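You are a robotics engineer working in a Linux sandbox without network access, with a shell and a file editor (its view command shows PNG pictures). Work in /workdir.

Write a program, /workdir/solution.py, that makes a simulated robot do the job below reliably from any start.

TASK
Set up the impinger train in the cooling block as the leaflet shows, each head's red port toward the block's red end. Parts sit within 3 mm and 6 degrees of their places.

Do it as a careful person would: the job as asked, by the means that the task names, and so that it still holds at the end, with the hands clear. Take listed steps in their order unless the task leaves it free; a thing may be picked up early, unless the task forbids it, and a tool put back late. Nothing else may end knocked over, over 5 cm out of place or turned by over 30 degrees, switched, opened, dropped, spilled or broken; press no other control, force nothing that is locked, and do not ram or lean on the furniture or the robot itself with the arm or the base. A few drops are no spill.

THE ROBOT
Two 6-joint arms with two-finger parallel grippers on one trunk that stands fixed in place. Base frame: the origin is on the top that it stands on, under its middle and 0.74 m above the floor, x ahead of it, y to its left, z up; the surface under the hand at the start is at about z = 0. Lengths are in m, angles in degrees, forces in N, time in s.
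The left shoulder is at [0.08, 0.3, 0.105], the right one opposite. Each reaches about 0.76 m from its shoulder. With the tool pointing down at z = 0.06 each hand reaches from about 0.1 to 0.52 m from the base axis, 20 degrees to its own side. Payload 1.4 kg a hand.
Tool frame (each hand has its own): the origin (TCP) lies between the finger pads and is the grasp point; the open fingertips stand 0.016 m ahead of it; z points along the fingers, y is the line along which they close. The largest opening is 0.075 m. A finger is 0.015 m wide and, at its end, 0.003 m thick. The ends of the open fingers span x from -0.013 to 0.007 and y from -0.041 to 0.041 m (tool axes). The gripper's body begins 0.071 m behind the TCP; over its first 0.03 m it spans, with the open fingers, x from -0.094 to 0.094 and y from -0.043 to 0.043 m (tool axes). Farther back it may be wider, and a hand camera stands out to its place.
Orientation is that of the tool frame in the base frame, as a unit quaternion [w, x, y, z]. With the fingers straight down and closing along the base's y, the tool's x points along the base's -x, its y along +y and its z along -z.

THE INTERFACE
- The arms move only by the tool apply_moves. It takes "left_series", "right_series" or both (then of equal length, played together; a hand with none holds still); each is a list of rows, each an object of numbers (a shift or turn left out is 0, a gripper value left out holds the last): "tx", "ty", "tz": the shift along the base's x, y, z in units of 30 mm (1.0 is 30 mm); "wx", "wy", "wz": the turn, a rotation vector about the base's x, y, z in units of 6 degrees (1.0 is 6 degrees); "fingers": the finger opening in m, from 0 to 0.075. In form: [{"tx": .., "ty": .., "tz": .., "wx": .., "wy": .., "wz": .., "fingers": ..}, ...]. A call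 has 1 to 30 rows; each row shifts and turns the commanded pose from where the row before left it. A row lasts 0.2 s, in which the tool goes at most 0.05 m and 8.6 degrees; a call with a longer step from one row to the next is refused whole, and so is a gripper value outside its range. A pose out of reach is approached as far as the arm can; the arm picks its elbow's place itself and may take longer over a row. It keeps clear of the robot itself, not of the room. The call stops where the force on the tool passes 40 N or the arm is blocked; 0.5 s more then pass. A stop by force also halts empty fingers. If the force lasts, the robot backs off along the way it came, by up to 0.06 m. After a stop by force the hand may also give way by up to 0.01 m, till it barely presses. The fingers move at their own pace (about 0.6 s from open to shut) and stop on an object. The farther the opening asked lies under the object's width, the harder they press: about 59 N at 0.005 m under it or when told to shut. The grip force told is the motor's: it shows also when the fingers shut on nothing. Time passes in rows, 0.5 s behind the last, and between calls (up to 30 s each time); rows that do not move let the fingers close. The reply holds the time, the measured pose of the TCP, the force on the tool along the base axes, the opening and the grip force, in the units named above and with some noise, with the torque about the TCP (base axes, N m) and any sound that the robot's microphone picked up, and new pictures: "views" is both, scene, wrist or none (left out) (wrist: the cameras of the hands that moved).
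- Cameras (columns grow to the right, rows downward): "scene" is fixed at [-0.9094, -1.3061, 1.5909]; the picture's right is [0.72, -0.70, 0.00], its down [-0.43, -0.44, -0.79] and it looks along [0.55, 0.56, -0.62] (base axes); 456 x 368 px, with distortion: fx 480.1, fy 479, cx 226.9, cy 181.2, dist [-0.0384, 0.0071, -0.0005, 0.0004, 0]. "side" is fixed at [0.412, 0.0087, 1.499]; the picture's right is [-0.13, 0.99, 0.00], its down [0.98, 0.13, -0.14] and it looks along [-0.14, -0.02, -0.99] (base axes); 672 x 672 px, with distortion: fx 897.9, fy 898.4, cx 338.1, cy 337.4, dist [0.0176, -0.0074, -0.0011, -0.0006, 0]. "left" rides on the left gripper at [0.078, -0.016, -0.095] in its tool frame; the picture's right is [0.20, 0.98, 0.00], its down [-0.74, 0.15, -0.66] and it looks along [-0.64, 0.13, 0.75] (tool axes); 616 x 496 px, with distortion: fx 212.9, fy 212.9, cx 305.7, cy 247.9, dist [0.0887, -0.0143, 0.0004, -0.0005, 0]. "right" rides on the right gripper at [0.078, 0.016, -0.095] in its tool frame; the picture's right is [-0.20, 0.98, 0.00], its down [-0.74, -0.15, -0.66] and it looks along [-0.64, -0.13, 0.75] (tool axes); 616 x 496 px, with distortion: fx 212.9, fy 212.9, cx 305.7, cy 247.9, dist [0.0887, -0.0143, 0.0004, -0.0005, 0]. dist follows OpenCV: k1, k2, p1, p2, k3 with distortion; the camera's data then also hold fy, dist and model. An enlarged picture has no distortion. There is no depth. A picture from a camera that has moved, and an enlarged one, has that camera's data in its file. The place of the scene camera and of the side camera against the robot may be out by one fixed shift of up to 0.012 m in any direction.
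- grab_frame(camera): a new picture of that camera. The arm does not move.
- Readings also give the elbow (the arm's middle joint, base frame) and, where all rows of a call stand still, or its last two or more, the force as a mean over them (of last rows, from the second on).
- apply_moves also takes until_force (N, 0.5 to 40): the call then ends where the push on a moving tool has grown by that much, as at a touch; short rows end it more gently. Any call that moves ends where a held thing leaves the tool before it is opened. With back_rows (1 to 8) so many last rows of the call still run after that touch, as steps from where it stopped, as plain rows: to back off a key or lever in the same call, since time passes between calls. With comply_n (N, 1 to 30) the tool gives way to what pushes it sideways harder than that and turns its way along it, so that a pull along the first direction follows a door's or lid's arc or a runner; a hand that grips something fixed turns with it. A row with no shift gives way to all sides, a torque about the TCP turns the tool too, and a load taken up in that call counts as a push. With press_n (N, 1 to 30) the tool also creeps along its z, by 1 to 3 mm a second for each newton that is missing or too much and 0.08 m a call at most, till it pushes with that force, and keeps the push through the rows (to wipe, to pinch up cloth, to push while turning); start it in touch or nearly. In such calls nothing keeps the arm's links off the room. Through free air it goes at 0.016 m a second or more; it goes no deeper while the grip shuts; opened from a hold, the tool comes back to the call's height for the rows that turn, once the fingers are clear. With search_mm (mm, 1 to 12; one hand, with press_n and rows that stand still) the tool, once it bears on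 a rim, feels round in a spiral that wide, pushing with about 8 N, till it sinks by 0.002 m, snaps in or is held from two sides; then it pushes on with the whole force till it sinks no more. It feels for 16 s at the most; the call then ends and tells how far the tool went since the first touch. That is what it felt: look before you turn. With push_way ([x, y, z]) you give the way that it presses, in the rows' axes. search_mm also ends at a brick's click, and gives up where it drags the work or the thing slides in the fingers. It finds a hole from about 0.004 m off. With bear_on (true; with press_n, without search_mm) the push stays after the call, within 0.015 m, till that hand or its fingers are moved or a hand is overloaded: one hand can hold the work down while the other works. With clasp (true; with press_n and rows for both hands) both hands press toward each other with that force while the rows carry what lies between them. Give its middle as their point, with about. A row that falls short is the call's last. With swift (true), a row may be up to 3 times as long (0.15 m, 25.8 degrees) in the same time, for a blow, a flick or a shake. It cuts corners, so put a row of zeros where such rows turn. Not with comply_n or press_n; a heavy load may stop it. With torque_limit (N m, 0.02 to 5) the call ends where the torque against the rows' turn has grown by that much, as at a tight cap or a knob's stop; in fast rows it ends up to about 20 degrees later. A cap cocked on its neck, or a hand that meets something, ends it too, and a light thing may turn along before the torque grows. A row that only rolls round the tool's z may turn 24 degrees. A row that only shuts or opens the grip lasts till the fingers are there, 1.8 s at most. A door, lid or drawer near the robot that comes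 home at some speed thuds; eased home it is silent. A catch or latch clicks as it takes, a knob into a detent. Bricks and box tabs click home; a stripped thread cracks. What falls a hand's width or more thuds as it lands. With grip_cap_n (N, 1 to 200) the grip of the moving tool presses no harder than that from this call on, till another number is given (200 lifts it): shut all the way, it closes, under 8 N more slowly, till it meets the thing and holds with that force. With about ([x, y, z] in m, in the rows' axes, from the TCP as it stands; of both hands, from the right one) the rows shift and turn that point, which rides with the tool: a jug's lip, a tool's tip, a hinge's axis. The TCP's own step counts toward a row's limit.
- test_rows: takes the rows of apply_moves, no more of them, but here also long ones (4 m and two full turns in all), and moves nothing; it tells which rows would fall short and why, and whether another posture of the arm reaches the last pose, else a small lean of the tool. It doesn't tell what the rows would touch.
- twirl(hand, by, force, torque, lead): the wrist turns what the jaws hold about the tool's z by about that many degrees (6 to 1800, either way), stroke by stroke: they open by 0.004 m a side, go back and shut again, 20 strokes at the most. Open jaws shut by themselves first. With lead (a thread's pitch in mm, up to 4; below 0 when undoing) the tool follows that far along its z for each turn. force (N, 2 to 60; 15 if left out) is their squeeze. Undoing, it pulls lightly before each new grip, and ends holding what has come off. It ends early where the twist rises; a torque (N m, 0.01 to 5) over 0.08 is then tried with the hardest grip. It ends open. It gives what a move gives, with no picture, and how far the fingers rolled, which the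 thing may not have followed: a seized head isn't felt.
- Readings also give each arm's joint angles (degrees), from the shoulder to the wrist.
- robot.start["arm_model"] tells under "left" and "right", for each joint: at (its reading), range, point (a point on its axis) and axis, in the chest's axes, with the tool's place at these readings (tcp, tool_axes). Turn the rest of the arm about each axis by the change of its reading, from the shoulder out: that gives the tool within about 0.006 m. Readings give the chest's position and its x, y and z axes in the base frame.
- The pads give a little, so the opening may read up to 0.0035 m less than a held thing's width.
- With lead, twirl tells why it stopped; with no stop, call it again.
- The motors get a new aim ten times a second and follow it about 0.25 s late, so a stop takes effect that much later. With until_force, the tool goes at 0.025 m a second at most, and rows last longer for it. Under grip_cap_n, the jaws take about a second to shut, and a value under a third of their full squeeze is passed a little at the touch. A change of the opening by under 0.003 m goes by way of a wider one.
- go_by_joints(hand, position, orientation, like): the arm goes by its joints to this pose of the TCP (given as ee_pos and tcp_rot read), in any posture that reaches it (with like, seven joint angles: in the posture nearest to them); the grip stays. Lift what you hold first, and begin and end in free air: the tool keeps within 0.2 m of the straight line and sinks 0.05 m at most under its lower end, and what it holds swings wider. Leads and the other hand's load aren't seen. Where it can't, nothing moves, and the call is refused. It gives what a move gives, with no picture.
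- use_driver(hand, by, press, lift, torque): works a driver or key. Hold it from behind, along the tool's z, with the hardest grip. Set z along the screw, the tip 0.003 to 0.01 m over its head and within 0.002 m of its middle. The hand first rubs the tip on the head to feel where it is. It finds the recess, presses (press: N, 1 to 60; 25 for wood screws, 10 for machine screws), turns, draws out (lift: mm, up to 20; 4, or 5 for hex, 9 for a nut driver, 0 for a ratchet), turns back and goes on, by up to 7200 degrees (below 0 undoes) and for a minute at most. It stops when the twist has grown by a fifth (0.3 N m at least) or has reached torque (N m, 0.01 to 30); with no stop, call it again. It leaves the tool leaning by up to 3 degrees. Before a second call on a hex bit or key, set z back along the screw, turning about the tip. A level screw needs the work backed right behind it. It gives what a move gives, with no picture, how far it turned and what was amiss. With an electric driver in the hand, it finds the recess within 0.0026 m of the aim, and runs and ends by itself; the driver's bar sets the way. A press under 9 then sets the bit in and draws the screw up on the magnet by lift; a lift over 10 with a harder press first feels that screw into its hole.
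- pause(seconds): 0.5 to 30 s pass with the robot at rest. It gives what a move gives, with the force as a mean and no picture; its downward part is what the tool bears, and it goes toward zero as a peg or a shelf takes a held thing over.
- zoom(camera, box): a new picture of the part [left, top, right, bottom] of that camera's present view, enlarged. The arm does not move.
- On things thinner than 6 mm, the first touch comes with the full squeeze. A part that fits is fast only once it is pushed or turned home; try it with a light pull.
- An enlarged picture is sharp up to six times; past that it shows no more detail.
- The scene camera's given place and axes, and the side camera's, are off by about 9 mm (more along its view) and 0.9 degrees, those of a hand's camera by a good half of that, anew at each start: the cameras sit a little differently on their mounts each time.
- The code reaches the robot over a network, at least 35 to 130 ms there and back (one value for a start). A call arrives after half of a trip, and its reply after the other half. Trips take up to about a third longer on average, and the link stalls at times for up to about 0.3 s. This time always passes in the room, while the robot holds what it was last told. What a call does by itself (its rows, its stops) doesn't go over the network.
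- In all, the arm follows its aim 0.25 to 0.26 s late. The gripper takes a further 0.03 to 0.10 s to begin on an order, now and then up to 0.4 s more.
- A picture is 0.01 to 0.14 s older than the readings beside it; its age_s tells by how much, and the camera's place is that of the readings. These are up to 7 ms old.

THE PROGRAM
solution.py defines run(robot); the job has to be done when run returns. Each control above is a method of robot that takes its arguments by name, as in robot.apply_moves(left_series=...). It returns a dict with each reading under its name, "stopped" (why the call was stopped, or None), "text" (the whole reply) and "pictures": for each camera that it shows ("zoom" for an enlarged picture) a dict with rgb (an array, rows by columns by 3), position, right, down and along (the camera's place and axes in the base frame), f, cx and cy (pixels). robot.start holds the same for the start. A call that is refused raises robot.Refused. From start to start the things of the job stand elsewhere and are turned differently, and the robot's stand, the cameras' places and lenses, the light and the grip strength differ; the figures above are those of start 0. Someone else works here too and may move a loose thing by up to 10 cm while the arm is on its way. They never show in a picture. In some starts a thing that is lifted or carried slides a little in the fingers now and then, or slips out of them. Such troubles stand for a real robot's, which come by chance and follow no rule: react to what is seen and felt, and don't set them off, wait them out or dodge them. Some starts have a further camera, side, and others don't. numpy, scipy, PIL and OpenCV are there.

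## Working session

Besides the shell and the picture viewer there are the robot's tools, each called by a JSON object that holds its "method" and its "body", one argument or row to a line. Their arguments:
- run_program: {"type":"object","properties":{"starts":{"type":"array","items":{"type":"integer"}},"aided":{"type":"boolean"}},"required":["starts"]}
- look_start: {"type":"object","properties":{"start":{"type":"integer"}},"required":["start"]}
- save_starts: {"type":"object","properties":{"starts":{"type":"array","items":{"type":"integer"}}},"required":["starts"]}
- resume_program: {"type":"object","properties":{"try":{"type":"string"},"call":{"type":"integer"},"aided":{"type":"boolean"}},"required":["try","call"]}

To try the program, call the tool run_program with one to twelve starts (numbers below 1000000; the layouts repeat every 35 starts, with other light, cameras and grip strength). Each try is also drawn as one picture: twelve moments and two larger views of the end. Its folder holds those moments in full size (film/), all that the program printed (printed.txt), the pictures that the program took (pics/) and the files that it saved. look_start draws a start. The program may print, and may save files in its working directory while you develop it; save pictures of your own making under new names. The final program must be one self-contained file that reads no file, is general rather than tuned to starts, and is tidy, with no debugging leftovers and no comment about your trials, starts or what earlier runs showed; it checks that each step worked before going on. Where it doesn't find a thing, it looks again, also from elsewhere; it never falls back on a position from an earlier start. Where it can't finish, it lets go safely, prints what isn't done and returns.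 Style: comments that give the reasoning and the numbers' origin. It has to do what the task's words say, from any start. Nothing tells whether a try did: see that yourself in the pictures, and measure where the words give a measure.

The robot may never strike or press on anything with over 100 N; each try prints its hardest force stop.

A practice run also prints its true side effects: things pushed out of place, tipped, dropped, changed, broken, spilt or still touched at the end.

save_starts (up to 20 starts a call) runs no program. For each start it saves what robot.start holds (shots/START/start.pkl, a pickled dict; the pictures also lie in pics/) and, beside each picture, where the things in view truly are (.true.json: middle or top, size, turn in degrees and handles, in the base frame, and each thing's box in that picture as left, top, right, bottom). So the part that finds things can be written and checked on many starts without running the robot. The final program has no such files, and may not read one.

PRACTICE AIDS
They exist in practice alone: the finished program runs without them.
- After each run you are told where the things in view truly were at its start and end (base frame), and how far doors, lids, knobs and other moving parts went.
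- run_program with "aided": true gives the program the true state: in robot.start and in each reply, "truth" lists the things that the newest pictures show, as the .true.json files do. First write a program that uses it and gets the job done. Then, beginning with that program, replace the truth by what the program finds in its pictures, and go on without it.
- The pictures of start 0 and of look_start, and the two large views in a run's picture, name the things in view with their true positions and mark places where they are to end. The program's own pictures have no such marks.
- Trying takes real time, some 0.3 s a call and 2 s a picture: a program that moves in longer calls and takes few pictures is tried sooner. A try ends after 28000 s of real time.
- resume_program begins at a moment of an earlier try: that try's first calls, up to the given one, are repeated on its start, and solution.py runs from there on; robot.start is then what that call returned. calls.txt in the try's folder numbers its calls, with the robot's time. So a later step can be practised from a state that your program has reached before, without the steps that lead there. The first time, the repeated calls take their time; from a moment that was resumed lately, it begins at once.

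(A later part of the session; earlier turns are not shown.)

```bash
cd /workdir; cat src/40_fit.py src/45_search.py
```

```text
# ---------------------------------------------------------------------------
# Pictures, and fitting shapes to their edges
# ---------------------------------------------------------------------------

def colour_table():
    """How well each colour of a balanced picture (64 levels a channel) suits each named colour."""
    levels = (np.arange(64, dtype=np.float32) + 0.5) / 64
    cube = np.stack(np.meshgrid(levels, levels, levels, indexing="ij"), -1).reshape(-1, 1, 3)
    hue, vivid, bright = cv2.cvtColor(cube, cv2.COLOR_RGB2HSV)[:, 0].T

    def tint(middle, sure, never, pale, full):
        off = np.abs((hue - middle + 180) % 360 - 180)
        return ramp(off, never, sure) * ramp(vivid, pale, full) * ramp(vivid * bright, 0.04, 0.09)

    # The bench is at hue 33 and saturation 0.5, so yellow and orange have to be more vivid than that.
    table = np.ones((10, len(hue)), np.float32)
    table[RED] = tint(358, 10, 19, 0.2, 0.36)
    table[BLUE] = tint(222, 18, 35, 0.24, 0.42)
    table[GREEN] = tint(130, 25, 50, 0.14, 0.3)
    table[YELLOW] = tint(49, 6, 11, 0.5, 0.68)
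    table[ORANGE] = tint(21, 6, 11, 0.6, 0.75)
    table[WHITE] = ramp(vivid, 0.32, 0.18) * ramp(bright, 0.26, 0.42)
    table[PALE] = ramp(vivid, 0.46, 0.32) * ramp(bright, 0.16, 0.26)  # white in the shade, lit by the bench
    table[DARK] = ramp(vivid * bright, 0.13, 0.07) * ramp(bright, 0.68, 0.5)
    table[SLATE] = ramp(np.abs(hue - 212), 60, 30) * ramp(vivid, 0.03, 0.09) * ramp(vivid, 0.55, 0.42)
    return table


COLOUR_TABLE = colour_table()


def colour_index(rgb):
    level = (rgb.astype(np.uint8) >> 2).astype(np.int32)
    return level[..., 0] << 12 | level[..., 1] << 6 | level[..., 2]


def screened(points, balls):
    """Which points lie behind any of the balls; both are given in a camera's frame."""
    if not len(points):
        return np.zeros(0, bool)
    balls = balls[balls[:, 2] > 1.2 * balls[:, 3]]
    rays, far = unit(points), norm(balls[:, :3])
    seen_within = np.arcsin(np.minimum((balls[:, 3] + 0.8 * MM) / far, 1))
    middle = rays.mean(0)
    near = angle_between(balls[:, :3], middle) < angle_between(rays, middle).max() + seen_within
    behind = norm(points)[:, None] > (far - balls[:, 3])[near]
    return (behind & (rays @ unit(balls[near, :3]).T > np.cos(seen_within[near]))).any(1)


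class View:
    """A picture without distortion, its camera's pose, and the parts of the robot that may be in its way."""

    def __init__(self, rgb, f, centre, place, robot=np.zeros((0, 4))):
        self.levels = [rgb]
        self.f, self.centre, self.pose = f, np.array(centre, float), place
        self.screens = placed(inverse(place), robot)
        self.size = np.array(rgb.shape[1::-1])

    @property
    def eye(self):
        return self.pose[:3, 3]

    def level(self, k):
        """The picture halved k times."""
        while len(self.levels) <= k:
            self.levels.append(cv2.pyrDown(self.levels[-1]))
        return self.levels[k]

    def project(self, points):
        local = (points - self.eye) @ self.pose[:3, :3]
        return local[..., :2] / np.maximum(local[..., 2:], 1e-6) * self.f + self.centre

    def rays(self, pixels):
        flat = (np.asarray(pixels, float) - self.centre) / self.f
        return unit(np.concatenate([flat, np.ones_like(flat[..., :1])], -1) @ self.pose[:3, :3].T)

    def scale(self, point):
        """Pixels to the metre at that point."""
        return self.f / max((point - self.eye) @ self.pose[:3, 2], 0.02)

    def holds(self, pixels, border=2):
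        return ((pixels > border) & (pixels < self.size - 1 - border)).all(-1)

    def blocked(self, points, bodies=()):
        """Which points the robot (kept in the camera's frame) or the bodies hide."""
        return screened(apply(inverse(self.pose), points), self.screens) | hidden(self.eye, points, bodies, -0.3 * MM)


class Edges:
    """Edges of a picture that may belong to the visible edge points of a body: up to three for each point."""

    def __init__(self, body, view, others, reach):
        self.body, self.view = body, view
        self.scale = view.scale(body.middle)
        reach = max(reach * self.scale, 3.0)
        self.pixel = 2 ** int(np.clip(np.ceil(np.log2(reach / 12)), 0, 3))
        eye = apply(inverse(body.pose), view.eye)
        every = max(1, int(2.5 * self.pixel / (body.shape.spacing * self.scale)))
        place, tangent, out, colour, keep = body.shape.contour(eye, every)
        keep[keep] = ~body.shape.hides(eye, place[keep], -0.3 * MM - body.shape.rounded)
        self.possible = keep.sum()
        points = apply(body.pose, place)
        keep &= view.holds(view.project(points), 3 * self.pixel)
        keep[keep] = ~view.blocked(points[keep], [other for other in others if other is not body])
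        self.points, self.colour, self.count = place[keep], colour[keep], int(keep.sum())
        if not self.count:
            return
        self.pixels = view.project(points[keep])
        along = unit(view.project(apply(body.pose, self.points + 1e-4 * tangent[keep])) - self.pixels)
        outward = view.project(apply(body.pose, self.points + 1e-4 * out[keep])) - self.pixels
        self.normal = along[:, ::-1] * [1, -1]
        self.normal *= np.where(np.sum(self.normal * outward, 1) < 0, -1, 1)[:, None]
        self.search(along, int(np.ceil(reach / self.pixel)) + 3)

    def search(self, along, half):
        image = self.view.level(int(np.log2(self.pixel)))
        line = self.pixels[:, None] / self.pixel + self.normal[:, None] * np.arange(-half, half + 1)[:, None]
        profile = np.mean([cv2.remap(image, (line + along[:, None] * side).astype(np.float32), None,
                                     cv2.INTER_LINEAR, borderMode=cv2.BORDER_REPLICATE)
                           for side in (-1.2, 0, 1.2)], axis=0, dtype=np.float32)
        change = profile[:, 2:] - profile[:, :-2]
        grey = change.mean(-1)
        # A change of hue counts double: shadows and highlights change the brightness alone.
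        slope = np.sqrt(grey ** 2 + 4 * np.mean((change - grey[..., None]) ** 2, -1))
        before, peak, after = slope[:, :-2], slope[:, 1:-1], slope[:, 2:]
        suits = COLOUR_TABLE[self.colour[:, None], colour_index(profile)]
        inner, outer = np.maximum(suits[:, :-4], suits[:, 1:-3]), suits[:, 4:]
        strength = peak ** 2 / (peak ** 2 + 10 ** 2) * (peak >= before) * (peak > after) * (0.08 + 0.92 * inner)
        strength *= np.where(self.colour[:, None] >= RED, 1 - 0.6 * outer, 1)
        exact = np.arange(2 - half, half - 1) + 0.5 * (before - after) / np.minimum(before - 2 * peak + after, -1e-6)
        best = np.argsort(-strength, axis=1)[:, :3]
        self.strength = np.take_along_axis(strength, best, 1)
        self.offset = np.clip(np.take_along_axis(exact, best, 1), -half, half) * self.pixel

    def misses(self):
        """How far (pixels) each candidate lies outside its edge point, at the poses as they are now."""
        moved = self.view.project(apply(self.body.pose, self.points)) - self.pixels
        return self.offset - np.sum(moved * self.normal, 1)[:, None]

    def pulls(self, blur):
        """Each point's miss and weight, with candidates weighed by their nearness; and the width used."""
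        width = max(blur * self.scale, 0.7 * self.pixel)
        misses = self.misses()
        weight = self.strength * np.exp(-0.5 * (misses / width) ** 2)
        total = weight.sum(1) + 1e-9
        return (weight * misses).sum(1) / total, total / (total + 0.15), width

    def agreement(self, blur=0.4 * MM):
        """For each point, from 0 to 1, how clearly the picture has an edge there."""
        width = max(blur * self.scale, 0.9 * self.pixel)
        return (self.strength * np.exp(-0.5 * (self.misses() / width) ** 2)).max(1)

    def slopes(self):
        """The points, and how their pixels move along the normals as they shift."""
        points = apply(self.body.pose, self.points)
        local = (points - self.view.eye) @ self.view.pose[:3, :3]
        inward = -np.sum(self.normal * local[:, :2], 1) / local[:, 2]
        return points, np.c_[self.normal, inward] * (self.view.f / local[:, 2:]) @ self.view.pose[:3, :3].T


def doubt(shift, turn):
    """Information matrix of a pose that is known to so many mm and degrees (one number or three for each)."""
    return np.diag(1 / np.r_[np.ones(3) * shift * MM, np.ones(3) * turn * DEG] ** 2)


def fit(bodies, views, free, others=(), reach=4 * MM):
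    """Move the free bodies and views till the bodies' edges lie on the pictures' edges.

    free maps each of them to the information that ties it to its present pose.
    Returns the last Edges and, for each free one, its covariance.
    """
    slot = {node: slice(6 * k, 6 * k + 6) for k, node in enumerate(free)}
    anchor = {node: node.pose for node in free}
    scene = list(bodies) + [other for other in others if other not in bodies]
    reaches = [reach / 2.2 ** k for k in range(8) if reach / 2.2 ** k > 1.2 * MM] + [0.9 * MM]
    for reach in reaches:
        found = [Edges(body, view, scene, reach) for body in bodies for view in views]
        found = [edges for edges in found if edges.count > 5]
        for blur in reach * np.array([0.5, 0.4, 0.3, 0.22, 0.16]):
            matrix, pull = np.zeros((6 * len(free),) * 2), np.zeros(6 * len(free))
            for node, information in free.items():
                matrix[slot[node], slot[node]] = information
                pull[slot[node]] = information @ gap(node.pose, anchor[node])
            for edges in found:
                miss, weight, width = edges.pulls(blur)
                points, slope = edges.slopes()
                rows = np.zeros((edges.count, len(pull)))
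                for node, sign in ((edges.body, 1), (edges.view, -1)):
                    if node in slot:
                        rows[:, slot[node]] = sign * np.c_[slope, np.cross(points - node.pose[:3, 3], slope)]
                # Neighbouring points err alike, so each counts as if it were twice as unsure as the width.
                weighed = rows.T * (weight / (2 * width) ** 2)
                matrix += weighed @ rows
                pull += weighed @ miss
            step = np.linalg.solve(matrix, pull)
            for node in free:
                node.pose = nudged(node.pose, step[slot[node]])
    spread = np.linalg.inv(matrix)
    return found, {node: spread[slot[node], slot[node]] for node in free}


def support(found, body):
    """The share of the body's visible edge points that have an edge, and how much of it the best view shows."""
    own = [edges for edges in found if edges.body is body]
    if not own:
        return 0.0, 0.0
    return (float(np.concatenate([edges.agreement() for edges in own]).mean()),
            max(edges.count / edges.possible for edges in own))


# ---------------------------------------------------------------------------
# Searching a picture for a thing
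# ---------------------------------------------------------------------------

def white_balance(rgb):
    """Channel gains that make the room's grey things grey and give the bench its usual brightness."""
    pixels = cv2.pyrDown(rgb).reshape(-1, 3).astype(float)
    pixels = pixels[(pixels.max(1) < 245) & (pixels.min(1) > 25)]
    gains = np.ones(3)
    for limit in (0.3, 0.22, 0.15):
        even = pixels * gains
        grey = pixels[np.ptp(even, axis=1) < limit * even.max(1)]
        if len(grey) > 50:
            gains = grey.mean() / grey.mean(0)
    even = pixels * gains
    bench = even[even[:, 0] > 1.4 * even[:, 2], 0]
    return gains * (np.clip(160 / np.median(bench), 0.8, 1.8) if len(bench) > 50 else 1)


def grid(size, step=1):
    return np.stack(np.meshgrid(np.arange(0, size[0], step), np.arange(0, size[1], step)), -1)


def at_height(view, rays, z):
    return view.eye + rays * ((z - view.eye[2]) / np.minimum(rays[..., 2], -0.05))[..., None]


class Clues:
    """A picture shrunk to two pixels a search step: its colours, its edges' directions, and what known things cover."""
    HEIGHTS = np.array([3, 11, 18, 28, 38, 55, 75, 94, 103, 130]) * MM

    def __init__(self, view, spot, step, known):
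        shrink = min(1.0, 2 / (step * view.scale(spot)))
        image = cv2.resize(view.level(0), None, fx=shrink, fy=shrink, interpolation=cv2.INTER_AREA)
        self.view = View(image, view.f * shrink, (view.centre + 0.5) * shrink - 0.5, view.pose)
        self.colours, self.whiteness, self.scale = colour_index(image), image.min(-1), self.view.scale(spot)
        shades = image.astype(np.float32)
        shades = 2 * shades - shades.mean(-1, keepdims=True)
        dx, dy = cv2.Sobel(shades, -1, 1, 0) / 8, cv2.Sobel(shades, -1, 0, 1) / 8
        xx, xy, yy = (dx * dx).mean(-1), (dx * dy).mean(-1), (dy * dy).mean(-1)
        # With doubled angles, an edge counts for a line along it and against one across it.
        self.grain = [cv2.GaussianBlur(part / (xx + yy + 4 ** 2), (0, 0), 0.8) for part in (yy - xx, -2 * xy)]
        # Below this height a pixel's line of sight is behind something known.
        rays = self.view.rays(grid(self.view.size, 2) + 0.5)
        cover = np.zeros(rays.shape[:2], np.float32)
        for z in self.HEIGHTS:
            still = cover >= cover.max() if z == self.HEIGHTS[0] else still
            still[still] = view.blocked(at_height(view, rays[still], z), known)
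            cover[still] = z
        self.cover = np.repeat(np.repeat(cover, 2, 0), 2, 1)[:image.shape[0], :image.shape[1]].copy()
        self.cover[[0, -1]] = self.cover[:, [0, -1]] = 1

    def suits(self, colour):
        return COLOUR_TABLE[colour][self.colours]

    def patches(self, colour, widest):
        """Like suits(); but much in the room is white, so white counts only where it is no wider than that."""
        if colour != WHITE or widest > 0.2:
            return self.suits(colour)
        width = int(widest * self.scale) // 2 * 2 + 3
        return self.suits(colour) * ramp(cv2.morphologyEx(self.whiteness, cv2.MORPH_TOPHAT, np.ones((width, width))), 6.0, 30)

    def lookup(self, local):
        """Flat pixel numbers of points given in the camera's frame."""
        zoom = np.float32(self.view.f) / np.maximum(local[..., 2], 1e-3)
        column, row = (np.clip(local[..., k] * zoom + np.float32(self.view.centre[k] + 0.5), 0,
                               self.view.size[k] - 1).astype(np.int32) for k in (0, 1))
        return row * int(self.view.size[0]) + column


def guesses(kind, view, spot, span, floors, known, count):
    """The likeliest distinct poses of a thing that rests within a span of the spot, on one of the floors.

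    Every pixel of its colour is tried as the place of each of its first two
    dabs, in every resting pose. The other dabs weed these out; edges rank the rest.
    """
    clues = Clues(view, spot, kind.fine, known)
    shape, turn = kind.shape, kind.rests[:, :3, :3]
    eyes = (view.eye - spot) @ turn + shape.middle
    to_camera = np.swapaxes(turn, 1, 2) @ view.pose[:3, :3]

    def laid(points):
        heights = np.einsum("rkj,rj->rk", points, turn[:, 2]) + kind.rests[:, 2, 3:]
        return (points @ to_camera).astype(np.float32), heights.astype(np.float32)

    dabs, colours, _ = shape.painted(eyes)
    all_round = np.flatnonzero(norm(shape.paint[:, 3:6]) == 0)
    dabs, dab_heights = laid(dabs)
    suits = {colour: cv2.dilate(clues.suits(colour), np.ones((3, 3))).ravel() for colour in set(colours[all_round])}
    points, tangents, _, _, facing = shape.contour(eyes, 3)
    chosen = np.argsort(-1.0 * facing - np.arange(facing.shape[1]) * 0.618 % 1, axis=1)[:, :72, None]
    (points, heights), (tangents, _) = (laid(np.take_along_axis(a, chosen, 1)) for a in (points, tangents))
    cover, (straight, slanted) = clues.cover.ravel(), (part.ravel() for part in clues.grain)

    def ranked(rays, below, anchor, floor):
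        ray, rest = np.nonzero(dab_heights[:, anchor] + floor + 3 * MM > below[:, None])
        far = (dab_heights[rest, anchor] + floor - view.eye[2]) / rays[ray, 2]
        origin = (rays @ view.pose[:3, :3])[ray].astype(np.float32) * far[:, None].astype(np.float32) - dabs[rest, anchor]
        score = np.zeros(len(rest), np.float32)
        for k in all_round[all_round != anchor]:
            pixel = clues.lookup(origin + dabs[rest, k])
            unseen = cover[pixel] > dab_heights[rest, k] + floor
            score -= np.where(unseen, 1.2 / len(all_round), 1 - suits[colours[k]][pixel])
            keep = score > -max(0.95, 0.25 * len(all_round))
            origin, rest, score = origin[keep], rest[keep], score[keep]
        for stage, share in ((slice(0, 12), 5), (slice(12, 32), 4), (slice(32, 72), 8)):
            local, along = origin[:, None] + points[rest, stage], tangents[rest, stage]
            pixel = clues.lookup(local)
            du, dv = (along[..., k] * local[..., 2] - along[..., 2] * local[..., k] for k in (0, 1))
            match = (straight[pixel] * (du * du - dv * dv) + slanted[pixel] * 2 * du * dv) / (du * du + dv * dv + 1e-9)
            score += np.where(cover[pixel] > heights[rest, stage] + floor + 3 * MM, 0.15, match).sum(1)
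            keep = np.argsort(-score)[:max(200, len(score) // share)]
            origin, rest, score = origin[keep], rest[keep], score[keep]
        return score, pose(turn[rest], apply(view.pose, origin))

    rays, below = clues.view.rays(grid(clues.view.size, 2)), clues.cover[::2, ::2]
    found = [(np.zeros(0), np.zeros((0, 4, 4)))]
    for floor, anchor in itertools.product(floors, (0, 1)):
        off = at_height(view, rays, floor + np.median(dab_heights[:, anchor])) - spot
        use = clues.patches(colours[anchor], kind.patch_widths[anchor])[::2, ::2] > 0.3
        use &= (norm(off[..., :2]) < span) & (rays[..., 2] < -0.1)
        use &= below < floor + dab_heights[:, anchor].max() + 3 * MM
        batches = 1 + use.sum() * len(turn) // 60000  # keeps the arrays small
        found += [ranked(rays[use][k::batches], below[use][k::batches], anchor, floor) for k in range(min(batches, 25))]
    scores, poses = (np.concatenate(column) for column in zip(*found))
    poses, best = poses[np.argsort(-scores)], []
    probes = np.c_[[shape.middle, shape.middle + EZ * shape.radius], [1, 1]].T
    while len(poses) and len(best) < count:
        best.append(poses[0])
        moved = np.abs((poses - poses[0]) @ probes).max((1, 2))
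        rolled = np.abs(poses[:, :3, 0] @ poses[0, :3, 0]) < (0.75 if len(kind.alike) < 3 else -1)
        poses = poses[(moved > 4 * kind.fine) | rolled]
    return [Body(kind, place) for place in best]


def colour_spots(kind, view, middle, half, known):
    """Places within a box of the bench that show the thing's colour, those that nothing known explains first."""
    clues = Clues(view, middle, 4 * MM, known)
    height = apply(kind.rests[0], kind.shape.paint[0, :3])[2]
    places = at_height(view, clues.view.rays(grid(clues.view.size)), max(height, 20 * MM))
    inside = (np.abs(places - middle)[..., :2] < half).all(-1) & (clues.cover < 0.1)
    explained = cv2.dilate(clues.cover, np.ones((9, 9))) > 0
    weight = (clues.patches(kind.colour, kind.patch_widths[1]) * inside * np.where(explained, 0.1, 1)).astype(np.float32)
    weight = cv2.GaussianBlur(weight, (0, 0), 0.15 * kind.shape.radius * clues.view.scale(middle))
    spots = []
    while weight.max() > 0.06 and len(spots) < 10:
        best = np.unravel_index(weight.argmax(), weight.shape)
        spots.append((places[best], weight[best] > 0.11))
        weight[norm(places - places[best]) < max(0.9 * kind.shape.radius, 30 * MM)] = 0
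    return spots


def colour_match(body, views, others):
    """How well the body's dabs show their colours. Its main colour counts most; the others tell its ends apart."""
    seen = {}
    for view in views:
        eye = apply(inverse(body.pose), view.eye)
        places, colours, keep = body.shape.painted(eye)
        faces = body.shape.paint[:, 3:6]
        keep &= (norm(faces) == 0) | ~body.shape.hides(eye, places + faces * MM, 0)
        places = apply(body.pose, places)
        keep &= view.holds(view.project(places), 4) & ~view.blocked(places, [b for b in others if b is not body])
        around = grid((3, 3)).reshape(-1, 2) - 1
        for (u, v), colour in zip(np.round(view.project(places[keep])).astype(int), colours[keep]):
            shades = view.level(0)[v + around[:, 1], u + around[:, 0]]
            seen.setdefault(colour, []).append(COLOUR_TABLE[colour, colour_index(shades)].max())
    main = np.mean(seen.pop(body.kind.colour, sum(seen.values(), [0.35])))
    return float(min(1, main / 0.7) * (0.78 + 0.22 * np.mean([np.mean(marks) for marks in seen.values()] or [0.7])))
```

```bash
cd /workdir; cat src/50_arm.py src/55_room.py
```

```text
# ---------------------------------------------------------------------------
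# Cameras and arms
# ---------------------------------------------------------------------------

class Trouble(Exception):
    """A step did not work. The job goes on from what can be seen afterwards."""


def squared_up(rotation):
    u, _, v = np.linalg.svd(rotation)
    return u @ v


def told_pose(picture):
    return pose(squared_up(np.transpose([picture[axis] for axis in ("right", "down", "along")])), picture["position"])


class Camera:
    """A camera that is fixed in the room, or one that rides on an arm."""

    def __init__(self, robot, name, arms):
        self.robot, self.name, self.arms = robot, name, arms
        self.arm = next((arm for arm in arms if arm.side == name), None)
        first = robot.start["pictures"][name]
        self.lens = np.array([[first["f"], 0, first["cx"]], [0, first.get("fy", first["f"]), first["cy"]], [0, 0, 1]])
        self.distortion = np.array(first.get("dist", np.zeros(5)), float)
        self.blank, self.gains, self.place = first["rgb"], white_balance(first["rgb"]), told_pose(first)

    def outlook(self, q=None):
        """What the camera would see (with its arm at q), without taking a picture."""
        postures = [q if arm is self.arm and q is not None else arm.q for arm in self.arms]
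        place = self.place
        if self.arm:
            place = self.arm.chain.tool(postures[self.arms.index(self.arm)]) @ self.arm.mount
        robot = np.concatenate([arm.balls(q, arm.opening) for arm, q in zip(self.arms, postures)])
        # An enlarged picture has no distortion, which costs it up to a tenth of the field.
        return View(self.blank, self.lens[0, 0] * (1 + max(self.distortion[0], 0)), self.lens[:2, 2], place, robot)

    def look(self, points):
        """An enlarged picture that takes in these points, or None if they are out of sight."""
        outlook = self.outlook()
        local = apply(inverse(outlook.pose), points)
        flat = np.clip(local / np.maximum(local[:, 2:], 0.01), -1.5, 1.5) * [1, 1, 0] + EZ
        pixels = cv2.projectPoints(flat, np.zeros(3), np.zeros(3), self.lens, self.distortion)[0][:, 0]
        low, high = np.clip([pixels.min(0) - 2, pixels.max(0) + 3], 0, outlook.size)
        if (high - low).min() < 8:
            return None
        half = outlook.size / 2 * max(((high - low) / outlook.size).max(), 1 / 6)  # six times is as sharp as it gets
        middle = np.clip((low + high) / 2, half, outlook.size - half)
        box = [int(round(edge)) for edge in np.r_[middle - half, middle + half]]
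        picture = self.robot.zoom(camera=self.name, box=box)["pictures"]["zoom"]
        rgb = cv2.transform(picture["rgb"], np.diag(self.gains))
        view = View(rgb, picture["f"], (picture["cx"], picture["cy"]), self.place)
        view.screens, view.camera, view.told = outlook.screens, self, told_pose(picture)
        if self.arm:
            view.pose = self.arm.camera_pose(view.told)
        return view


class Arm:
    """An arm in true coordinates: its readings corrected by each joint's slip and by the shift of its foot."""

    def __init__(self, robot, side):
        self.robot, self.side, self.way = robot, side, 1 if side == "left" else -1
        self.told, self.chain = Chain(side, robot.start), Chain(side, robot.start)
        right, along = [0.2029 * self.way, 0.9792, 0], [-0.6430, 0.1333 * self.way, 0.7542]
        self.told_mount = pose(squared_up(np.c_[right, np.cross(along, right), along]), [0.0779, -0.0161 * self.way, -0.0949])
        self.palm = np.r_[PALM, CAMERA_CASE[:1] if side == "left" else CAMERA_CASE[1:]]
        self.mount = self.told_mount
        self.load, self.grip, self.width = None, None, 0  # what it holds, the tool's pose on that, and how wide it is there
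        self.correct(np.zeros(6), np.zeros(3))
        self.take_in(robot.start)

    def correct(self, slip, shift):
        self.slip, self.chain.foot = slip, self.told.foot + shift
        self.chain.low, self.chain.high = self.told.low + np.maximum(slip, 0), self.told.high + np.minimum(slip, 0)

    def realign(self, base):
        self.chain.base = base
        if self.load:
            self.load.pose = self.tool @ inverse(self.grip)

    def take_in(self, reply):
        w, x, y, z = reply[self.side + "_tcp_rot"]
        self.reading = pose(Rotation.from_quat([x, y, z, w]).as_matrix(), reply[self.side + "_ee_pos"])
        self.opening = reply[self.side + "_width"]

    @property
    def q(self):
        return self.told.solve(self.reading)[0] + self.slip

    @property
    def tool(self):
        return self.chain.tool(self.q)

    @property
    def parked(self):
        """High up and turned outward, where it hides little of the bench."""
        return np.array([70 * self.way, -10, 85, 78, 0, 0]) * DEG

    def camera_pose(self, told):
        return self.chain.tool(self.told.solve(told @ inverse(self.told_mount))[0] + self.slip) @ self.mount

    def balls(self, q, opening):
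        """The arm's bulk: its links from the foot out, its palm, its fingers."""
        links = self.chain.links(q)
        return np.concatenate([placed(links[..., k, :, :], balls) for k, balls in enumerate(LINKS)]
                              + [placed(links[..., 6, :, :], balls) for balls in (self.palm, jaw_balls(opening))], -2)

    def play(self, postures, opening=None, **options):
        """One row to each posture. Rows count from the present reading, so a miss is made up by the next call."""
        tools = [self.reading, *self.told.tool(np.asarray(postures) - self.slip)]
        steps = [gap(a, b) / np.repeat([30 * MM, 6 * DEG], 3) for a, b in zip(tools, tools[1:])]
        rows = [dict(zip(("tx", "ty", "tz", "wx", "wy", "wz"), step.tolist())) for step in steps]
        if opening is not None:
            rows[0]["fingers"] = float(np.clip(opening, 0, WIDE_OPEN))
        for first in range(0, len(rows), 30):
            reply = self.robot.apply_moves(**{self.side + "_series": rows[first:first + 30]}, **options)
            self.take_in(reply)
            self.realign(self.chain.base)
            if reply["stopped"]:
                raise Trouble(f"the {self.side} arm was stopped: {reply['stopped']}")

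    def set_jaws(self, opening, **options):
        self.play([self.q], opening, **options)

    def follow(self, route, opening=None):
        """Go through the postures of a route, slowly at its corners: the arm lags and would cut them."""
        postures = []
        for a, b in zip([self.q, *route], route):
            tools = self.chain.tool(np.linspace(a, b, 11))
            steps = np.array([gap(*pair) for pair in zip(tools, tools[1:])])
            rows = 10 * max(norm(steps[:, :3]).max() / (40 * MM), norm(steps[:, 3:]).max() / (7.5 * DEG))
            paces = np.r_[0.3, 0.65, np.ones(max(0, int(np.ceil(rows - 1.9)))), 0.65, 0.3]
            postures += [a + (b - a) * share for share in np.cumsum(paces) / paces.sum()]
        self.realign(pose())
        self.play(postures, opening)

    def slide(self, *targets, pace=8 * MM):
        """Go straight to a tool pose, or through several."""
        tools = []
        for start, target in zip([self.tool, *targets], targets):
            step = gap(start, target)
            rows = int(np.ceil(max(norm(step[:3]) / pace, norm(step[3:]) / (3 * DEG), 0.1)))
            tools += [nudged(start, step * (k + 1) / rows) for k in range(rows)]
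        postures, room = self.chain.solve(np.array(tools))
        if room[-1] < -1 * DEG:
            raise Trouble(f"the {self.side} arm does not reach there")
        self.play(postures)

    def wriggle(self, target, radius, pace):
        """Go to a tool pose in small level circles, a turn in six rows, so that a part finds its way off a chamfer."""
        step = gap(self.tool, target)
        rows = np.arange(1, norm(step[:3]) / pace + 5)
        sway = axis_rot(2, rows * np.pi / 3)[:, 0] * radius * np.minimum(np.minimum(rows, rows[-1] - rows) / 3, 1)[:, None]
        self.slide(*[shifted(nudged(self.tool, step * min(row / (rows[-1] - 3), 1)), by) for row, by in zip(rows, sway)])

    def settle(self, target, within, tries=4):
        """Slide to a tool pose and make up for what the joints' friction leaves undone."""
        for _ in range(tries):
            self.slide(target)
            miss = gap(self.tool, target)
            NOTE("    settle", miss / U6)
            if norm(miss[:3]) < within and norm(miss[3:]) < 1.5 * DEG:
                return
            if norm(miss[:3]) > 8 * MM:
                raise Trouble(f"something holds the {self.side} hand back")


# ---------------------------------------------------------------------------
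# Keeping clear
# ---------------------------------------------------------------------------

FAR = 25 * MM  # clearances are not told apart beyond this


class Bulk:
    """Balls as an obstacle."""

    def __init__(self, balls):
        self.balls = balls
        self.corners = np.r_[balls[:, :3] - balls[:, 3:], balls[:, :3] + balls[:, 3:]]

    def distance(self, points):
        return (cdist(points, self.balls[:, :3]) - self.balls[:, 3]).min(1)


def slab(low, high):
    """A box (corners in m) to keep out of."""
    shape = Shape().box(np.add(low, high) / (2 * MM), np.subtract(high, low) / MM).dabs([[0, 0, 0]], ANY)
    return Body(Kind("space", shape, ONE_WAY, []), pose())


def clearance(balls, obstacles):
    """How far each ball is from the nearest obstacle."""
    flat = balls.reshape(-1, 4)
    x, y, z, radius = np.ascontiguousarray(flat.T)
    room = np.full(len(flat), FAR)
    if len(flat):
        reach = radius + FAR
        low, high = np.array([x, y, z]) - reach, np.array([x, y, z]) + reach
        lowest, highest = low.min(1), high.max(1)
        for obstacle in obstacles:
            corners = obstacle.corners
            a, b = corners.min(0), corners.max(0)
            if (highest > a).all() and (lowest < b).all():
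                near = np.flatnonzero(((high > a[:, None]) & (low < b[:, None])).all(0))
                if len(near):
                    room[near] = np.minimum(room[near], obstacle.distance(flat[near, :3]) - radius[near])
    return room.reshape(balls.shape[:-1])


class Room:
    """What one arm has to keep clear of: the things, the bench, the other arm and itself."""
    FOOT, ARM = len(LINKS[0]), sum(map(len, LINKS))

    def __init__(self, arm, obstacles):
        self.arm, self.obstacles = arm, obstacles

    def for_arm(self, q, opening):
        """The arm's least clearance from the things and from the bench, for each posture."""
        balls = self.arm.balls(q, opening)
        hand, column = balls[:, self.ARM::2], balls[:, :self.FOOT + 5]
        own = norm(hand[:, :, None, :3] - column[:, None, :, :3]) - hand[:, :, None, 3] - column[:, None, :, 3]
        balls = balls[:, self.FOOT + 1:]
        balls[:, :-2 * len(FINGER), 3] += 4 * MM  # only the fingers are known to a millimetre
        return (np.minimum(clearance(balls, self.obstacles).min(1), own.min((1, 2))),
                (balls[..., 2] - balls[..., 3]).min(1))

    def for_load(self, kind, poses):
        balls = placed(poses, kind.shape.balls)
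        return np.minimum(clearance(balls, self.obstacles), balls[..., 2] - balls[..., 3]).min(-1)

    def for_others(self, q, opening):
        """The least clearance of the arm and its load from the obstacles alone."""
        balls = self.arm.balls(q, opening or self.arm.opening)
        if self.arm.load:
            balls = np.concatenate([balls, placed(self.arm.chain.tool(q) @ inverse(self.arm.grip), self.arm.load.shape.balls)], 1)
        return clearance(balls, self.obstacles).min(1)

    def on_way(self, q, opening):
        room = np.minimum(*self.for_arm(q, opening))
        if self.arm.load:
            room = np.minimum(room, self.for_load(self.arm.load.kind, self.arm.chain.tool(q) @ inverse(self.arm.grip)))
        return room

    def route(self, goal, opening, rng):
        """Postures that lead from the present one to the goal, or None.

        It is the shortest way through a scatter of postures whose links are
        checked only when they would be used. It keeps 15 mm from everything,
        except that it may open up gradually from a tight start or goal.
        """
        chain, ends = self.arm.chain, np.array([self.arm.q, goal])
        lever = np.array([0.45, 0.45, 0.35, 0.25, 0.18, 0.14])  # m that the hand sweeps for a radian of each joint
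        tight = self.on_way(ends, opening) - 1 * MM

        def free(q):
            needed = np.minimum(15 * MM, (tight + 0.15 * cdist(q * lever, ends * lever)).min(1))
            return (self.on_way(q, opening) > needed) & (chain.solve(chain.tool(q))[1] > -1 * DEG)

        def passable(a, b):
            return free(np.linspace(a, b, 3 + int(norm((b - a) * lever) / (12 * MM)))[1:-1]).all()

        if passable(*ends):
            return [goal]
        for spread in (0.05, 0.09, 0.14):
            between = ends[0] + np.clip(rng.uniform(-0.4, 1.4, (240, 1)), 0, 1) * (ends[1] - ends[0])
            between += rng.normal(size=(240, 6)) * rng.uniform(0.1, 1, (240, 1)) * spread / lever
            between[:, 1] -= rng.uniform(0, 6 * spread, 240)  # leaning the shoulder back lifts the hand
            between = np.clip(between, chain.low + 4 * DEG, chain.high - 4 * DEG)
            nodes = np.r_[ends, between[free(between)]]
            lengths, checked = cdist(nodes * lever, nodes * lever) + 0.04, set()
            for _ in range(150):
                before = dijkstra(lengths, indices=1, return_predecessors=True)[1]
                if before[0] < 0:
                    break
                way = [0]
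                while way[-1] != 1:
                    way.append(before[way[-1]])
                for a, b in zip(way, way[1:]):
                    if (a, b) not in checked and not passable(nodes[a], nodes[b]):
                        lengths[a, b] = lengths[b, a] = np.inf
                        break
                    checked.add((a, b))
                else:
                    return list(nodes[way[1:]])
        return None
```

```bash
cd /workdir; cat src/60_bench.py
```

```text
# ---------------------------------------------------------------------------
# The bench: what is known to lie where, and how to find out
# ---------------------------------------------------------------------------

SURE = 0.72  # true fits have a merit of 0.8 to 1.2, false ones stay under 0.65


def around(points, margin):
    signs = np.r_[np.eye(3), -np.eye(3)]
    return (np.reshape(points, (-1, 1, 3)) + signs * margin).reshape(-1, 3)


def levelled(place):
    """The pose stood upright on the bench."""
    return pose(axis_rot(2, np.arctan2(place[1, 0], place[0, 0])), place[:3, 3] * [1, 1, 0])


class Bench:
    """The arms, the cameras and the things. Its frame is the base frame with z = 0 exactly under the block."""

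    def __init__(self, robot):
        self.rng = np.random.default_rng(0)
        self.arms = [Arm(robot, side) for side in ("left", "right")]
        names = [name for name in ("side", "scene", "left", "right") if name in robot.start["pictures"]]
        self.cameras = [Camera(robot, name, self.arms) for name in names]
        self.things = [Body(MAST, pose())] + [Body(FOOT_PLATE, pose(position=arm.told.foot * [1, 1, 0])) for arm in self.arms]
        # Till the things are found, stay above the tallest of them (a bottle) and near the robot.
        self.unknown = [slab([-1, -2, -1], [2, 2, 0.115]), slab([0.46, -2, -1], [2, 2, 0.3])]
        self.block, self.vantages = None, []

    def camera_of(self, arm):
        return next(camera for camera in self.cameras if camera.arm is arm)

    def others(self, *bodies):
        return [thing for thing in self.things if thing not in bodies]

    def other_arm(self, arm):
        return self.arms[arm is self.arms[0]]

    def room(self, arm, things=None, other_parked=True):
        other = self.other_arm(arm)
        balls = other.balls(other.parked if other_parked else other.q, other.opening)
        balls = np.r_[balls[:Room.ARM], balls[Room.ARM::3]] + [0, 0, 0, 25 * MM]
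        return Room(arm, (self.others(arm.load) if things is None else things) + self.unknown + [Bulk(balls)])

    def go(self, arm, route, opening):
        """Follow a route that was laid as if the other arm were parked; park that only if it is in the way."""
        room = self.room(arm, [], other_parked=False)
        room.obstacles = room.obstacles[-1:]
        postures = np.concatenate([np.linspace(a, b, 25) for a, b in zip([arm.q, *route], route)])
        if room.for_others(postures, opening).min() < 20 * MM:
            self.park(self.other_arm(arm))
        arm.follow(route, opening)

    def park(self, arm):
        if np.abs(arm.q - arm.parked).max() > 3 * DEG:
            route = self.room(arm, other_parked=False).route(arm.parked, arm.opening, self.rng)
            if route is None:
                raise Trouble(f"the {arm.side} arm cannot make way")
            arm.follow(route)

    def travel(self, arm, goal, opening=None):
        """Bring an arm to a posture by a free route, and its empty fingers to an opening."""
        for _ in range(3):
            route = self.room(arm).route(goal, opening or arm.opening, self.rng)
            if route is None:
                raise Trouble(f"there is no free way for the {arm.side} arm")
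            self.go(arm, route, opening)
            if np.abs(arm.q - goal).max() < 2 * DEG:
                return
        raise Trouble(f"the {arm.side} arm does not get there")

    def take_vantage(self, arm, points, near, far, subjects=(), helping=False):
        """Move a hand's camera to where it sees the points.

        That is from a side that it has not seen them from or, when it helps
        the other hand at its work, from square to that hand's camera.
        """
        camera, middle, room = self.camera_of(arm), points.mean(0), self.room(arm, other_parked=not helping)
        bearing = np.arctan2(*(middle - arm.chain.foot)[1::-1])
        q = self.rng.uniform([-60, -35, 40, -10, -55, -105], [60, 55, 135, 82, 55, 105], (12000, 6)) * DEG
        q[:, 0] += np.clip(bearing, -1.2, 1.2)
        q[0] = arm.q
        tools = arm.chain.tool(q)
        places = tools @ arm.mount
        local = (points[::1 + len(points) // 12] - places[:, None, :3, 3]) @ places[:, :3, :3]
        across, down = (local[..., k] / np.maximum(local[..., 2], 1e-3) for k in (0, 1))
        sight = places[:, :3, 3] - middle
        # The fingers fill the picture from a fifth of the focal length above its middle downward.
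        good = ((np.abs(across) < 1.15) & (down > -0.95) & (down < -0.2)).mean(1)
        good *= (norm(sight) > near) & (norm(sight) < 2 * far) & (unit(sight)[:, 2] > 0.5 - 0.2 * helping) & (tools[:, 2, 3] > 0.05)
        good[good > 0] *= arm.chain.solve(tools[good > 0])[1] > 5 * DEG
        merit = 4 * good - 0.25 * np.abs(q - arm.q).max(1) - ramp(unit(sight)[:, 2], 0.88, 1) - 4 * ramp(norm(sight), far, 2 * far)
        earlier = [(place, posture) for owner, place, posture, spot in self.vantages
                   if owner is arm and norm(spot - middle) < 0.04]
        if helping:
            other = self.other_arm(arm)
            merit += 1.5 * np.abs(np.cross(unit(sight), unit((self.camera_of(other).outlook().eye - middle) * [1, 1, 0]))[:, 2])
            merit[0] += 0.3
        elif earlier:
            merit += np.min([np.minimum(norm(places[:, :3, 3] - place) / 0.3, 0.7) + np.minimum(norm(q - posture), 1.6) / 2
                             for place, posture in earlier], axis=0)
        best = np.argsort(-merit + 99 * (good <= 0.4))[:min(400, (good > 0.4).sum())]
        if len(best) and helping:  # the other hand still has to move a little
            best = best[Room(arm, [Bulk(other.balls(other.q, other.opening)[::2] + [0, 0, 0, 0.07])]).for_others(q[best], None) > 0]
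        best = best[room.on_way(q[best], arm.opening) > 20 * MM][:40 if helping else 20] if len(best) else best
        shown = [1 - camera.outlook(q[k]).blocked(points, self.others(*subjects)).mean() for k in best]
        for k in best[np.argsort(-merit[best] - 4 * np.array(shown))][:2]:
            route = room.route(q[k], arm.opening, self.rng) if k else []
            if route is not None:
                self.vantages.append((arm, places[k, :3, 3], q[k], middle))
                if route:
                    arm.follow(route) if helping else self.go(arm, route, None)
                return True
        return False

    # -- Calibration ---------------------------------------------------------

    def find_mount(self, arm):
        """Where the hand's camera truly sits, from the outline of its open fingers."""
        view = self.camera_of(arm).look(apply(arm.tool, around(FINGERS.shape.edges[:, :3] * [1, 0.8, 1], 6 * MM)))
        view.pose, view.screens = arm.told_mount, np.zeros((0, 4))
        tries = [Body(FINGERS, pose(position=shift)) for shift in [np.zeros(3), *around(np.zeros(3), 6 * MM)]]
        shares = [support(fit([body], [view], {body: doubt(6, 0.5)}, reach=10 * MM)[0], body)[0] for body in tries]
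        NOTE("mount", arm.side, max(shares), gap(pose(), tries[np.argmax(shares)].pose) / U6)
        if max(shares) > 0.7:
            arm.mount = inverse(tries[np.argmax(shares)].pose) @ arm.told_mount
        return max(shares) > 0.7

    def sight_block(self, camera, spot, span):
        """The block as one camera sees it, with the view; or None."""
        view = camera.look(around(self.block.corners, span - 0.15) if self.block else spot + grid((3, 3)).reshape(-1, 2) @ [EX * 0.3, EY * span] - [0.3, span, 0])
        if view is None:
            return None
        # A camera that is not yet calibrated puts the bench at a wrong height.
        for floors in ([0], [-25 * MM, -12 * MM, 12 * MM, 25 * MM]):
            for body in [body.at(body.pose @ twin) for body in guesses(BLOCK, view, spot, span, floors, [], 3) for twin in BLOCK.twins]:
                share, amount = support(fit([body], [view], {body: doubt(25, 4)}, reach=12 * MM)[0], body)
                NOTE("block", camera.name, share, amount, SHOW(view, [body], "block"))
                if share > 0.55 and amount > (0.35 if self.block and not camera.arm else 0.6) and colour_match(body, [view], []) > 0.48:
                    return body, view
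        return None

    def calibrate(self):
        """Find the block, then learn from pictures of it how the arms and cameras are truly placed."""
        for arm in self.arms:
            # The wrist is near the end of its range: lean the tool outward as it rises.
            outward = unit((arm.tool[:3, 3] - arm.chain.foot) * [1, 1, 0])
            arm.slide(nudged(arm.tool, np.r_[EZ * 0.06 - outward * 0.03, np.cross(outward, EZ) * 0.2]), pace=20 * MM)
            arm.follow([arm.parked], WIDE_OPEN)
        for camera in self.cameras + self.cameras[-2:] * 3:
            spot = np.array([0.35, 0, 0.04])
            if camera.arm:
                spot[1] = self.rng.uniform(-0.1, 0.3) * camera.arm.way
                self.take_vantage(camera.arm, around(spot, 0.12), 0.3, 0.6)
            seen = self.sight_block(camera, spot, 0.7)
            if seen:
                break
        else:
            raise Trouble("the cooling block is not to be seen")
        self.block = seen[0].at(levelled(seen[0].pose))
        self.things.append(self.block)
        sightings = []
        for arm in self.arms:
            mounted, count = self.find_mount(arm), 0
            for _ in range(14):
                reach = norm(self.block.middle - arm.chain.foot)
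                if count < 6 and self.take_vantage(arm, self.block.corners[1:8:2], 0.2, max(0.36, reach - 0.25), [self.block]):
                    mounted = mounted or self.find_mount(arm)
                    seen = self.sight_block(self.camera_of(arm), self.block.middle, 0.17 if count else 0.2)
                    if seen:
                        sightings.append((arm, seen[1].told, inverse(seen[1].pose) @ seen[0].pose))
                        self.adjust(sightings)
                        count += 1
            if count < 4 or not mounted:
                raise Trouble(f"the {arm.side} arm could not be calibrated")
            self.travel(arm, arm.parked)
        for camera in self.cameras[:-2]:
            seen = self.sight_block(camera, self.block.middle, 0.21)
            if seen:
                body, view = seen
                view.pose = shifted(view.pose, self.block.middle - body.middle)
                fit([self.block], [view], {view: doubt(20, 1.5)}, reach=8 * MM)
                NOTE("fixed", camera.name, gap(camera.place, view.pose) / U6)
                camera.place = view.pose
            else:
                self.cameras.remove(camera)

    def adjust(self, sightings):
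        """Fit the joints' slips, the feet's shifts and the block's place to all sightings of the block."""
        first = self.block.pose
        usual = np.r_[np.repeat([0.7 * DEG, 3 * DEG], 3)]  # the wrist's joints are the soft ones

        def misfits(x):
            self.block.pose = nudged(first, np.r_[x[18:20], 0, 0, 0, x[20]])
            rows = []
            for arm, own in zip(self.arms, (x[:9], x[9:18])):
                arm.correct(own[:6], own[6:])
                # In the middle of its range, the hand is where it is read to within some millimetres.
                q = np.array([0, 25, 75, 80, 0, 0]) * DEG
                rows += [own[:6] / usual, gap(arm.told.tool(q), arm.chain.tool(q + arm.slip))[:3] / (4 * MM)]
            for arm, told, seen in sightings:
                tool = arm.camera_pose(told) @ inverse(arm.mount)
                rows.append(gap(tool, self.block.pose @ inverse(arm.mount @ seen)) / np.repeat([1 * MM, 0.25 * DEG], 3))
            return np.concatenate(rows)

        begin = np.concatenate([np.r_[arm.slip, arm.chain.foot - arm.told.foot] for arm in self.arms] + [np.zeros(3)])
        left = misfits(least_squares(misfits, begin, x_scale=0.01, loss="soft_l1", f_scale=2, ftol=1e-4, max_nfev=30).x)
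        NOTE("adjust", len(sightings), np.sqrt(np.mean(left[18:].reshape(-1, 6) ** 2, 0)), self.block.pose[:3, 3] / MM)

    # -- Measuring and searching ---------------------------------------------

    def shown(self, view, body):
        """The share of a body's outline that a camera has in sight."""
        points = apply(body.pose, body.shape.contour(apply(inverse(body.pose), view.eye), 4)[0])
        return (view.holds(view.project(points)) & ~view.blocked(points, self.others(body))).mean()

    def views_of(self, bodies, count, margin=8 * MM, points=None, skip=()):
        """Enlarged pictures of the bodies from the cameras that see them best as they stand."""
        worth = {}
        for camera in self.cameras:
            outlook = camera.outlook()
            shares = [self.shown(outlook, body) for body in bodies]
            if camera not in skip and shares[0] > 0.3 and min(shares) > 0.15:
                worth[camera] = shares[0] * min(outlook.scale(bodies[0].middle), 700)
        if points is None:
            points = around(np.concatenate([body.corners for body in bodies]), margin)
        views = [camera.look(points) for camera in sorted(worth, key=worth.get, reverse=True)[:count]]
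        return [view for view in views if view]

    def merit(self, body, views, found, others):
        """How sure it is that a loose thing lies as fitted: about 1 if it does, under SURE if not."""
        if any(other.kind is body.kind and norm(other.middle - body.middle) < 0.3 * body.shape.radius
               and other.pose[:3, 2] @ body.pose[:3, 2] > 0.8 for other in others):
            return 0.0
        share, amount = support(found, body)
        balls = placed(body.pose, body.shape.balls)
        solid = [other for other in others if other.kind not in (RACK, BLOCK, *BOTTLES)]
        sunk = (np.minimum(clearance(balls, solid), balls[:, 2]) < -5 * MM).mean()
        floats = np.minimum(clearance(balls, others), balls[:, 2]).min()
        return (share / body.kind.crisp * (0.3 + 0.7 * colour_match(body, views, others)) * ramp(amount, 0.1, 0.55)
                * ramp(sunk, 0.3, 0.1) * (1 - 0.3 * ramp(floats, 8 * MM, 16 * MM)))

    def best_fit(self, options, views, others, reach, tie=doubt([8, 8, 2], 15), tracked=False):
        """Fit each of some poses of a thing to the views: the best one's merit, and itself.

        For a thing that is being tracked, and so is known to be about there, only its edges count.
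        """
        places, results = [view.pose for view in views], [(0.0, None)]
        for body in options:
            loose = tie if body.kind in PARTS else doubt([20, 20, 1], [0.2, 0.2, 10])
            found, _ = fit([body], views, {view: doubt(3, 0.1) for view in views[1:]} | {body: loose}, others, reach)
            share, amount = support(found, body)
            results.append((share / body.kind.crisp * ramp(amount, 0.04, 0.2) if tracked
                            else self.merit(body, views, found, others), body))
            for view, place in zip(views, places):
                view.pose = place
        return max(results, key=lambda result: result[0])

    def shaken(self, body, twin):
        """A nearby pose to start a fit from. It turns about the bulk of the thing, which the picture pins down best."""
        pivot = pose(position=np.median(body.corners, axis=0))
        step = self.rng.normal(size=6) * np.repeat([3 * MM, 12 * DEG], 3)
        return body.at(nudged(pivot, step) @ inverse(pivot) @ body.pose @ twin)

    def make_out(self, kind, views, spot, others, believed=None):
        """The best pose for a thing near a spot, and its merit. The first view is searched, the rest back it up."""
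        sight = np.linspace(at_height(views[0], unit(spot - views[0].eye), 0), spot + 0.12 * unit(views[0].eye - spot), 16)
        floors = [0] + [thing.corners[:, 2].max() - sunk for thing in others for sunk in (0, 10 * MM)
                        if thing.kind in (BLOCK, RACK) and thing.distance(sight).min() < 0.4 * kind.shape.radius]
        options = guesses(kind, views[0], spot, 1.2 * kind.shape.radius + 10 * MM, floors, others, 4)
        if believed:
            options += [believed.at(believed.pose) for _ in range(2)]
            fit(options[-1:], views[:1], {options[-1]: doubt([6, 6, 2], 1)}, others, 10 * MM)
        merit, body = self.best_fit(options, views[:1], others, 2.5 * kind.fine)
        if merit < 0.3:
            return merit, body
        for tries in range(4):
            options = [self.shaken(body, twin) if tries else body.at(body.pose @ twin) for twin in kind.twins]
            merit, body = max((merit, body), self.best_fit(options, views[:1], others, (3.5 + 3 * tries) * MM),
                              key=lambda result: result[0])
            if merit > 0.88 or not believed:
                break
        for view in views[1:]:  # two cameras disagree by some millimetres
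            fit([body], [view], {view: doubt(5, 0.05)}, others, 9 * MM)
        results = [(0.85 * merit, body), self.best_fit([body.at(body.pose)], views, others, 2.5 * MM)]
        if body.pose[2, 2] > np.cos(12 * DEG):  # what stands nearly upright most likely stands upright
            upright = shifted(levelled(body.pose), body.middle - apply(levelled(body.pose), body.shape.middle))
            merit, body = self.best_fit([body.at(upright)], views, others, 3.5 * MM, doubt([8, 8, 2], [0.15, 0.15, 15]))
            results.append((1.1 * merit, body))
        return max(results, key=lambda result: result[0])

    def look_round(self, camera, kind, spot):
        return camera.look(around(spot, 1.3 * kind.shape.radius + 20 * MM))

    def inspect(self, body, earlier=()):
        """Bring a hand's camera close to a thing and measure it anew. Returns whether it is there."""
        arms = sorted(self.arms, key=lambda arm: abs(norm(body.middle - arm.chain.foot) - 0.3))
        views, doubts = list(earlier), 0
        for arm in [arm for arm in arms if not arm.load] * 3:
            if doubts < 3 and self.take_vantage(arm, around(body.corners, 8 * MM), 0.15, 0.3, [body]):
                view = self.look_round(self.camera_of(arm), body.kind, body.middle)
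                if view:
                    views = [view] + views[:1]
                    merit, seen = self.make_out(body.kind, views, body.middle, self.others(body), body)
                    NOTE("  inspect", arm.side, merit, seen and [SHOW(v, [seen], "+%.2f" % merit, self.others(body)) for v in views])
                    if merit > 0.45:
                        body.pose = seen.pose
                    if merit > SURE:
                        return True
                    doubts += 3 if merit < 0.45 and self.shown(view, body) > 0.7 else 1
        return False

    def examine(self, kind, camera, spot):
        """Look at a spot for a thing of this kind, and take it in if a close look bears that out."""
        view = self.look_round(camera, kind, spot)
        if view is None:
            return None
        merit, body = self.make_out(kind, [view], spot, self.things)
        NOTE("examine", kind.name, camera.name, spot / MM, merit, body and SHOW(view, [body], "%.2f" % merit, self.things))
        return (body, view) if merit > 0.5 else None

    def missing(self):
        wanted = [LEAFLET, RACK, STAND] + sorted(PARTS, key=lambda kind: kind is HEAD)
        for thing in self.things:
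            if thing.kind in wanted:
                wanted.remove(thing.kind)
        return wanted

    def scan(self, camera, middle, half, thorough):
        """Search a stretch of the bench with one camera for whatever is missing."""
        view = camera.look(middle + (grid((3, 3)).reshape(-1, 2) - 1) * (half + 0.1) @ [EX, EY])
        leads = []
        for kind in dict.fromkeys(self.missing()) if view else ():
            if kind not in PARTS:
                merit, body = self.best_fit(guesses(kind, view, middle, 0.45, [0], self.things, 4), [view], self.things, 2 * kind.fine)
                NOTE("fixture", kind.name, camera.name, merit, body and SHOW(view, [body], "%.2f" % merit, self.things))
                if merit > SURE and abs(body.middle[1] - self.block.middle[1]) < 0.5:
                    self.things.append(body)
                continue
            # A colour is no news on a known thing, except on the black rack and the bluish stand.
            plain = (RACK,) if kind.colour == BLUE else (RACK, STAND)
            for spot, strange in colour_spots(kind, view, middle, half, [t for t in self.things if t.kind not in plain]):
                sight = np.linspace(*at_height(view, np.array([unit(spot - view.eye)] * 2), np.array([0, 0.1])), 20)
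                taken = any(thing.distance(sight).min() < 4 * MM for thing in self.things
                            if thing.kind in PARTS and (thing.kind.colour == kind.colour or kind is HEAD))
                if kind in self.missing() and (strange or thorough) and not taken:
                    lead = self.examine(kind, camera, spot)
                    if lead:
                        leads.append(lead)
                        self.things.append(lead[0])
        for body, view in sorted(leads, key=lambda lead: lead[0].middle[1]):
            if not self.inspect(body, [view]):
                self.things.remove(body)

    def survey(self):
        """Find everything; after that, only what lies outside this job's stretch of the bench is unknown."""
        self.search()
        if not self.missing():
            ends = np.concatenate([thing.corners[:, 1] for thing in self.things if thing.kind in PARTS])
            y = self.block.middle[1]
            low, high = min(ends.min() - 0.08, y - 0.48), max(ends.max() + 0.08, y + 0.48)
            self.unknown = [slab([-1, -2, -1], [2, low, 0.06]), slab([-1, high, -1], [2, 2, 0.06]),
                            slab([0.45, -2, -1], [2, low - 0.1, 0.3]), slab([0.45, y + 0.6, -1], [2, 2, 0.3]),
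                            slab([0.69, -2, -1], [2, 2, 2])]

    def search(self, rounds=4):
        """Look all over the bench for what is missing, from ever new places and farther out each time."""
        for turn, camera, stretch in itertools.product(range(rounds), self.cameras, (0, -1, 1)):
            half = np.array([0.3, 0.18]) + 0.02 * turn
            middle = np.array([0.33, self.block.middle[1] + stretch * (2 * half[1] - 0.04), 0])
            if not self.missing():
                return
            if camera.arm is None or not camera.arm.load and self.take_vantage(camera.arm, around(middle, 0.15)[[0, 1, 3, 4]], 0.3, 0.5):
                self.scan(camera, middle, half, turn % 2)
```

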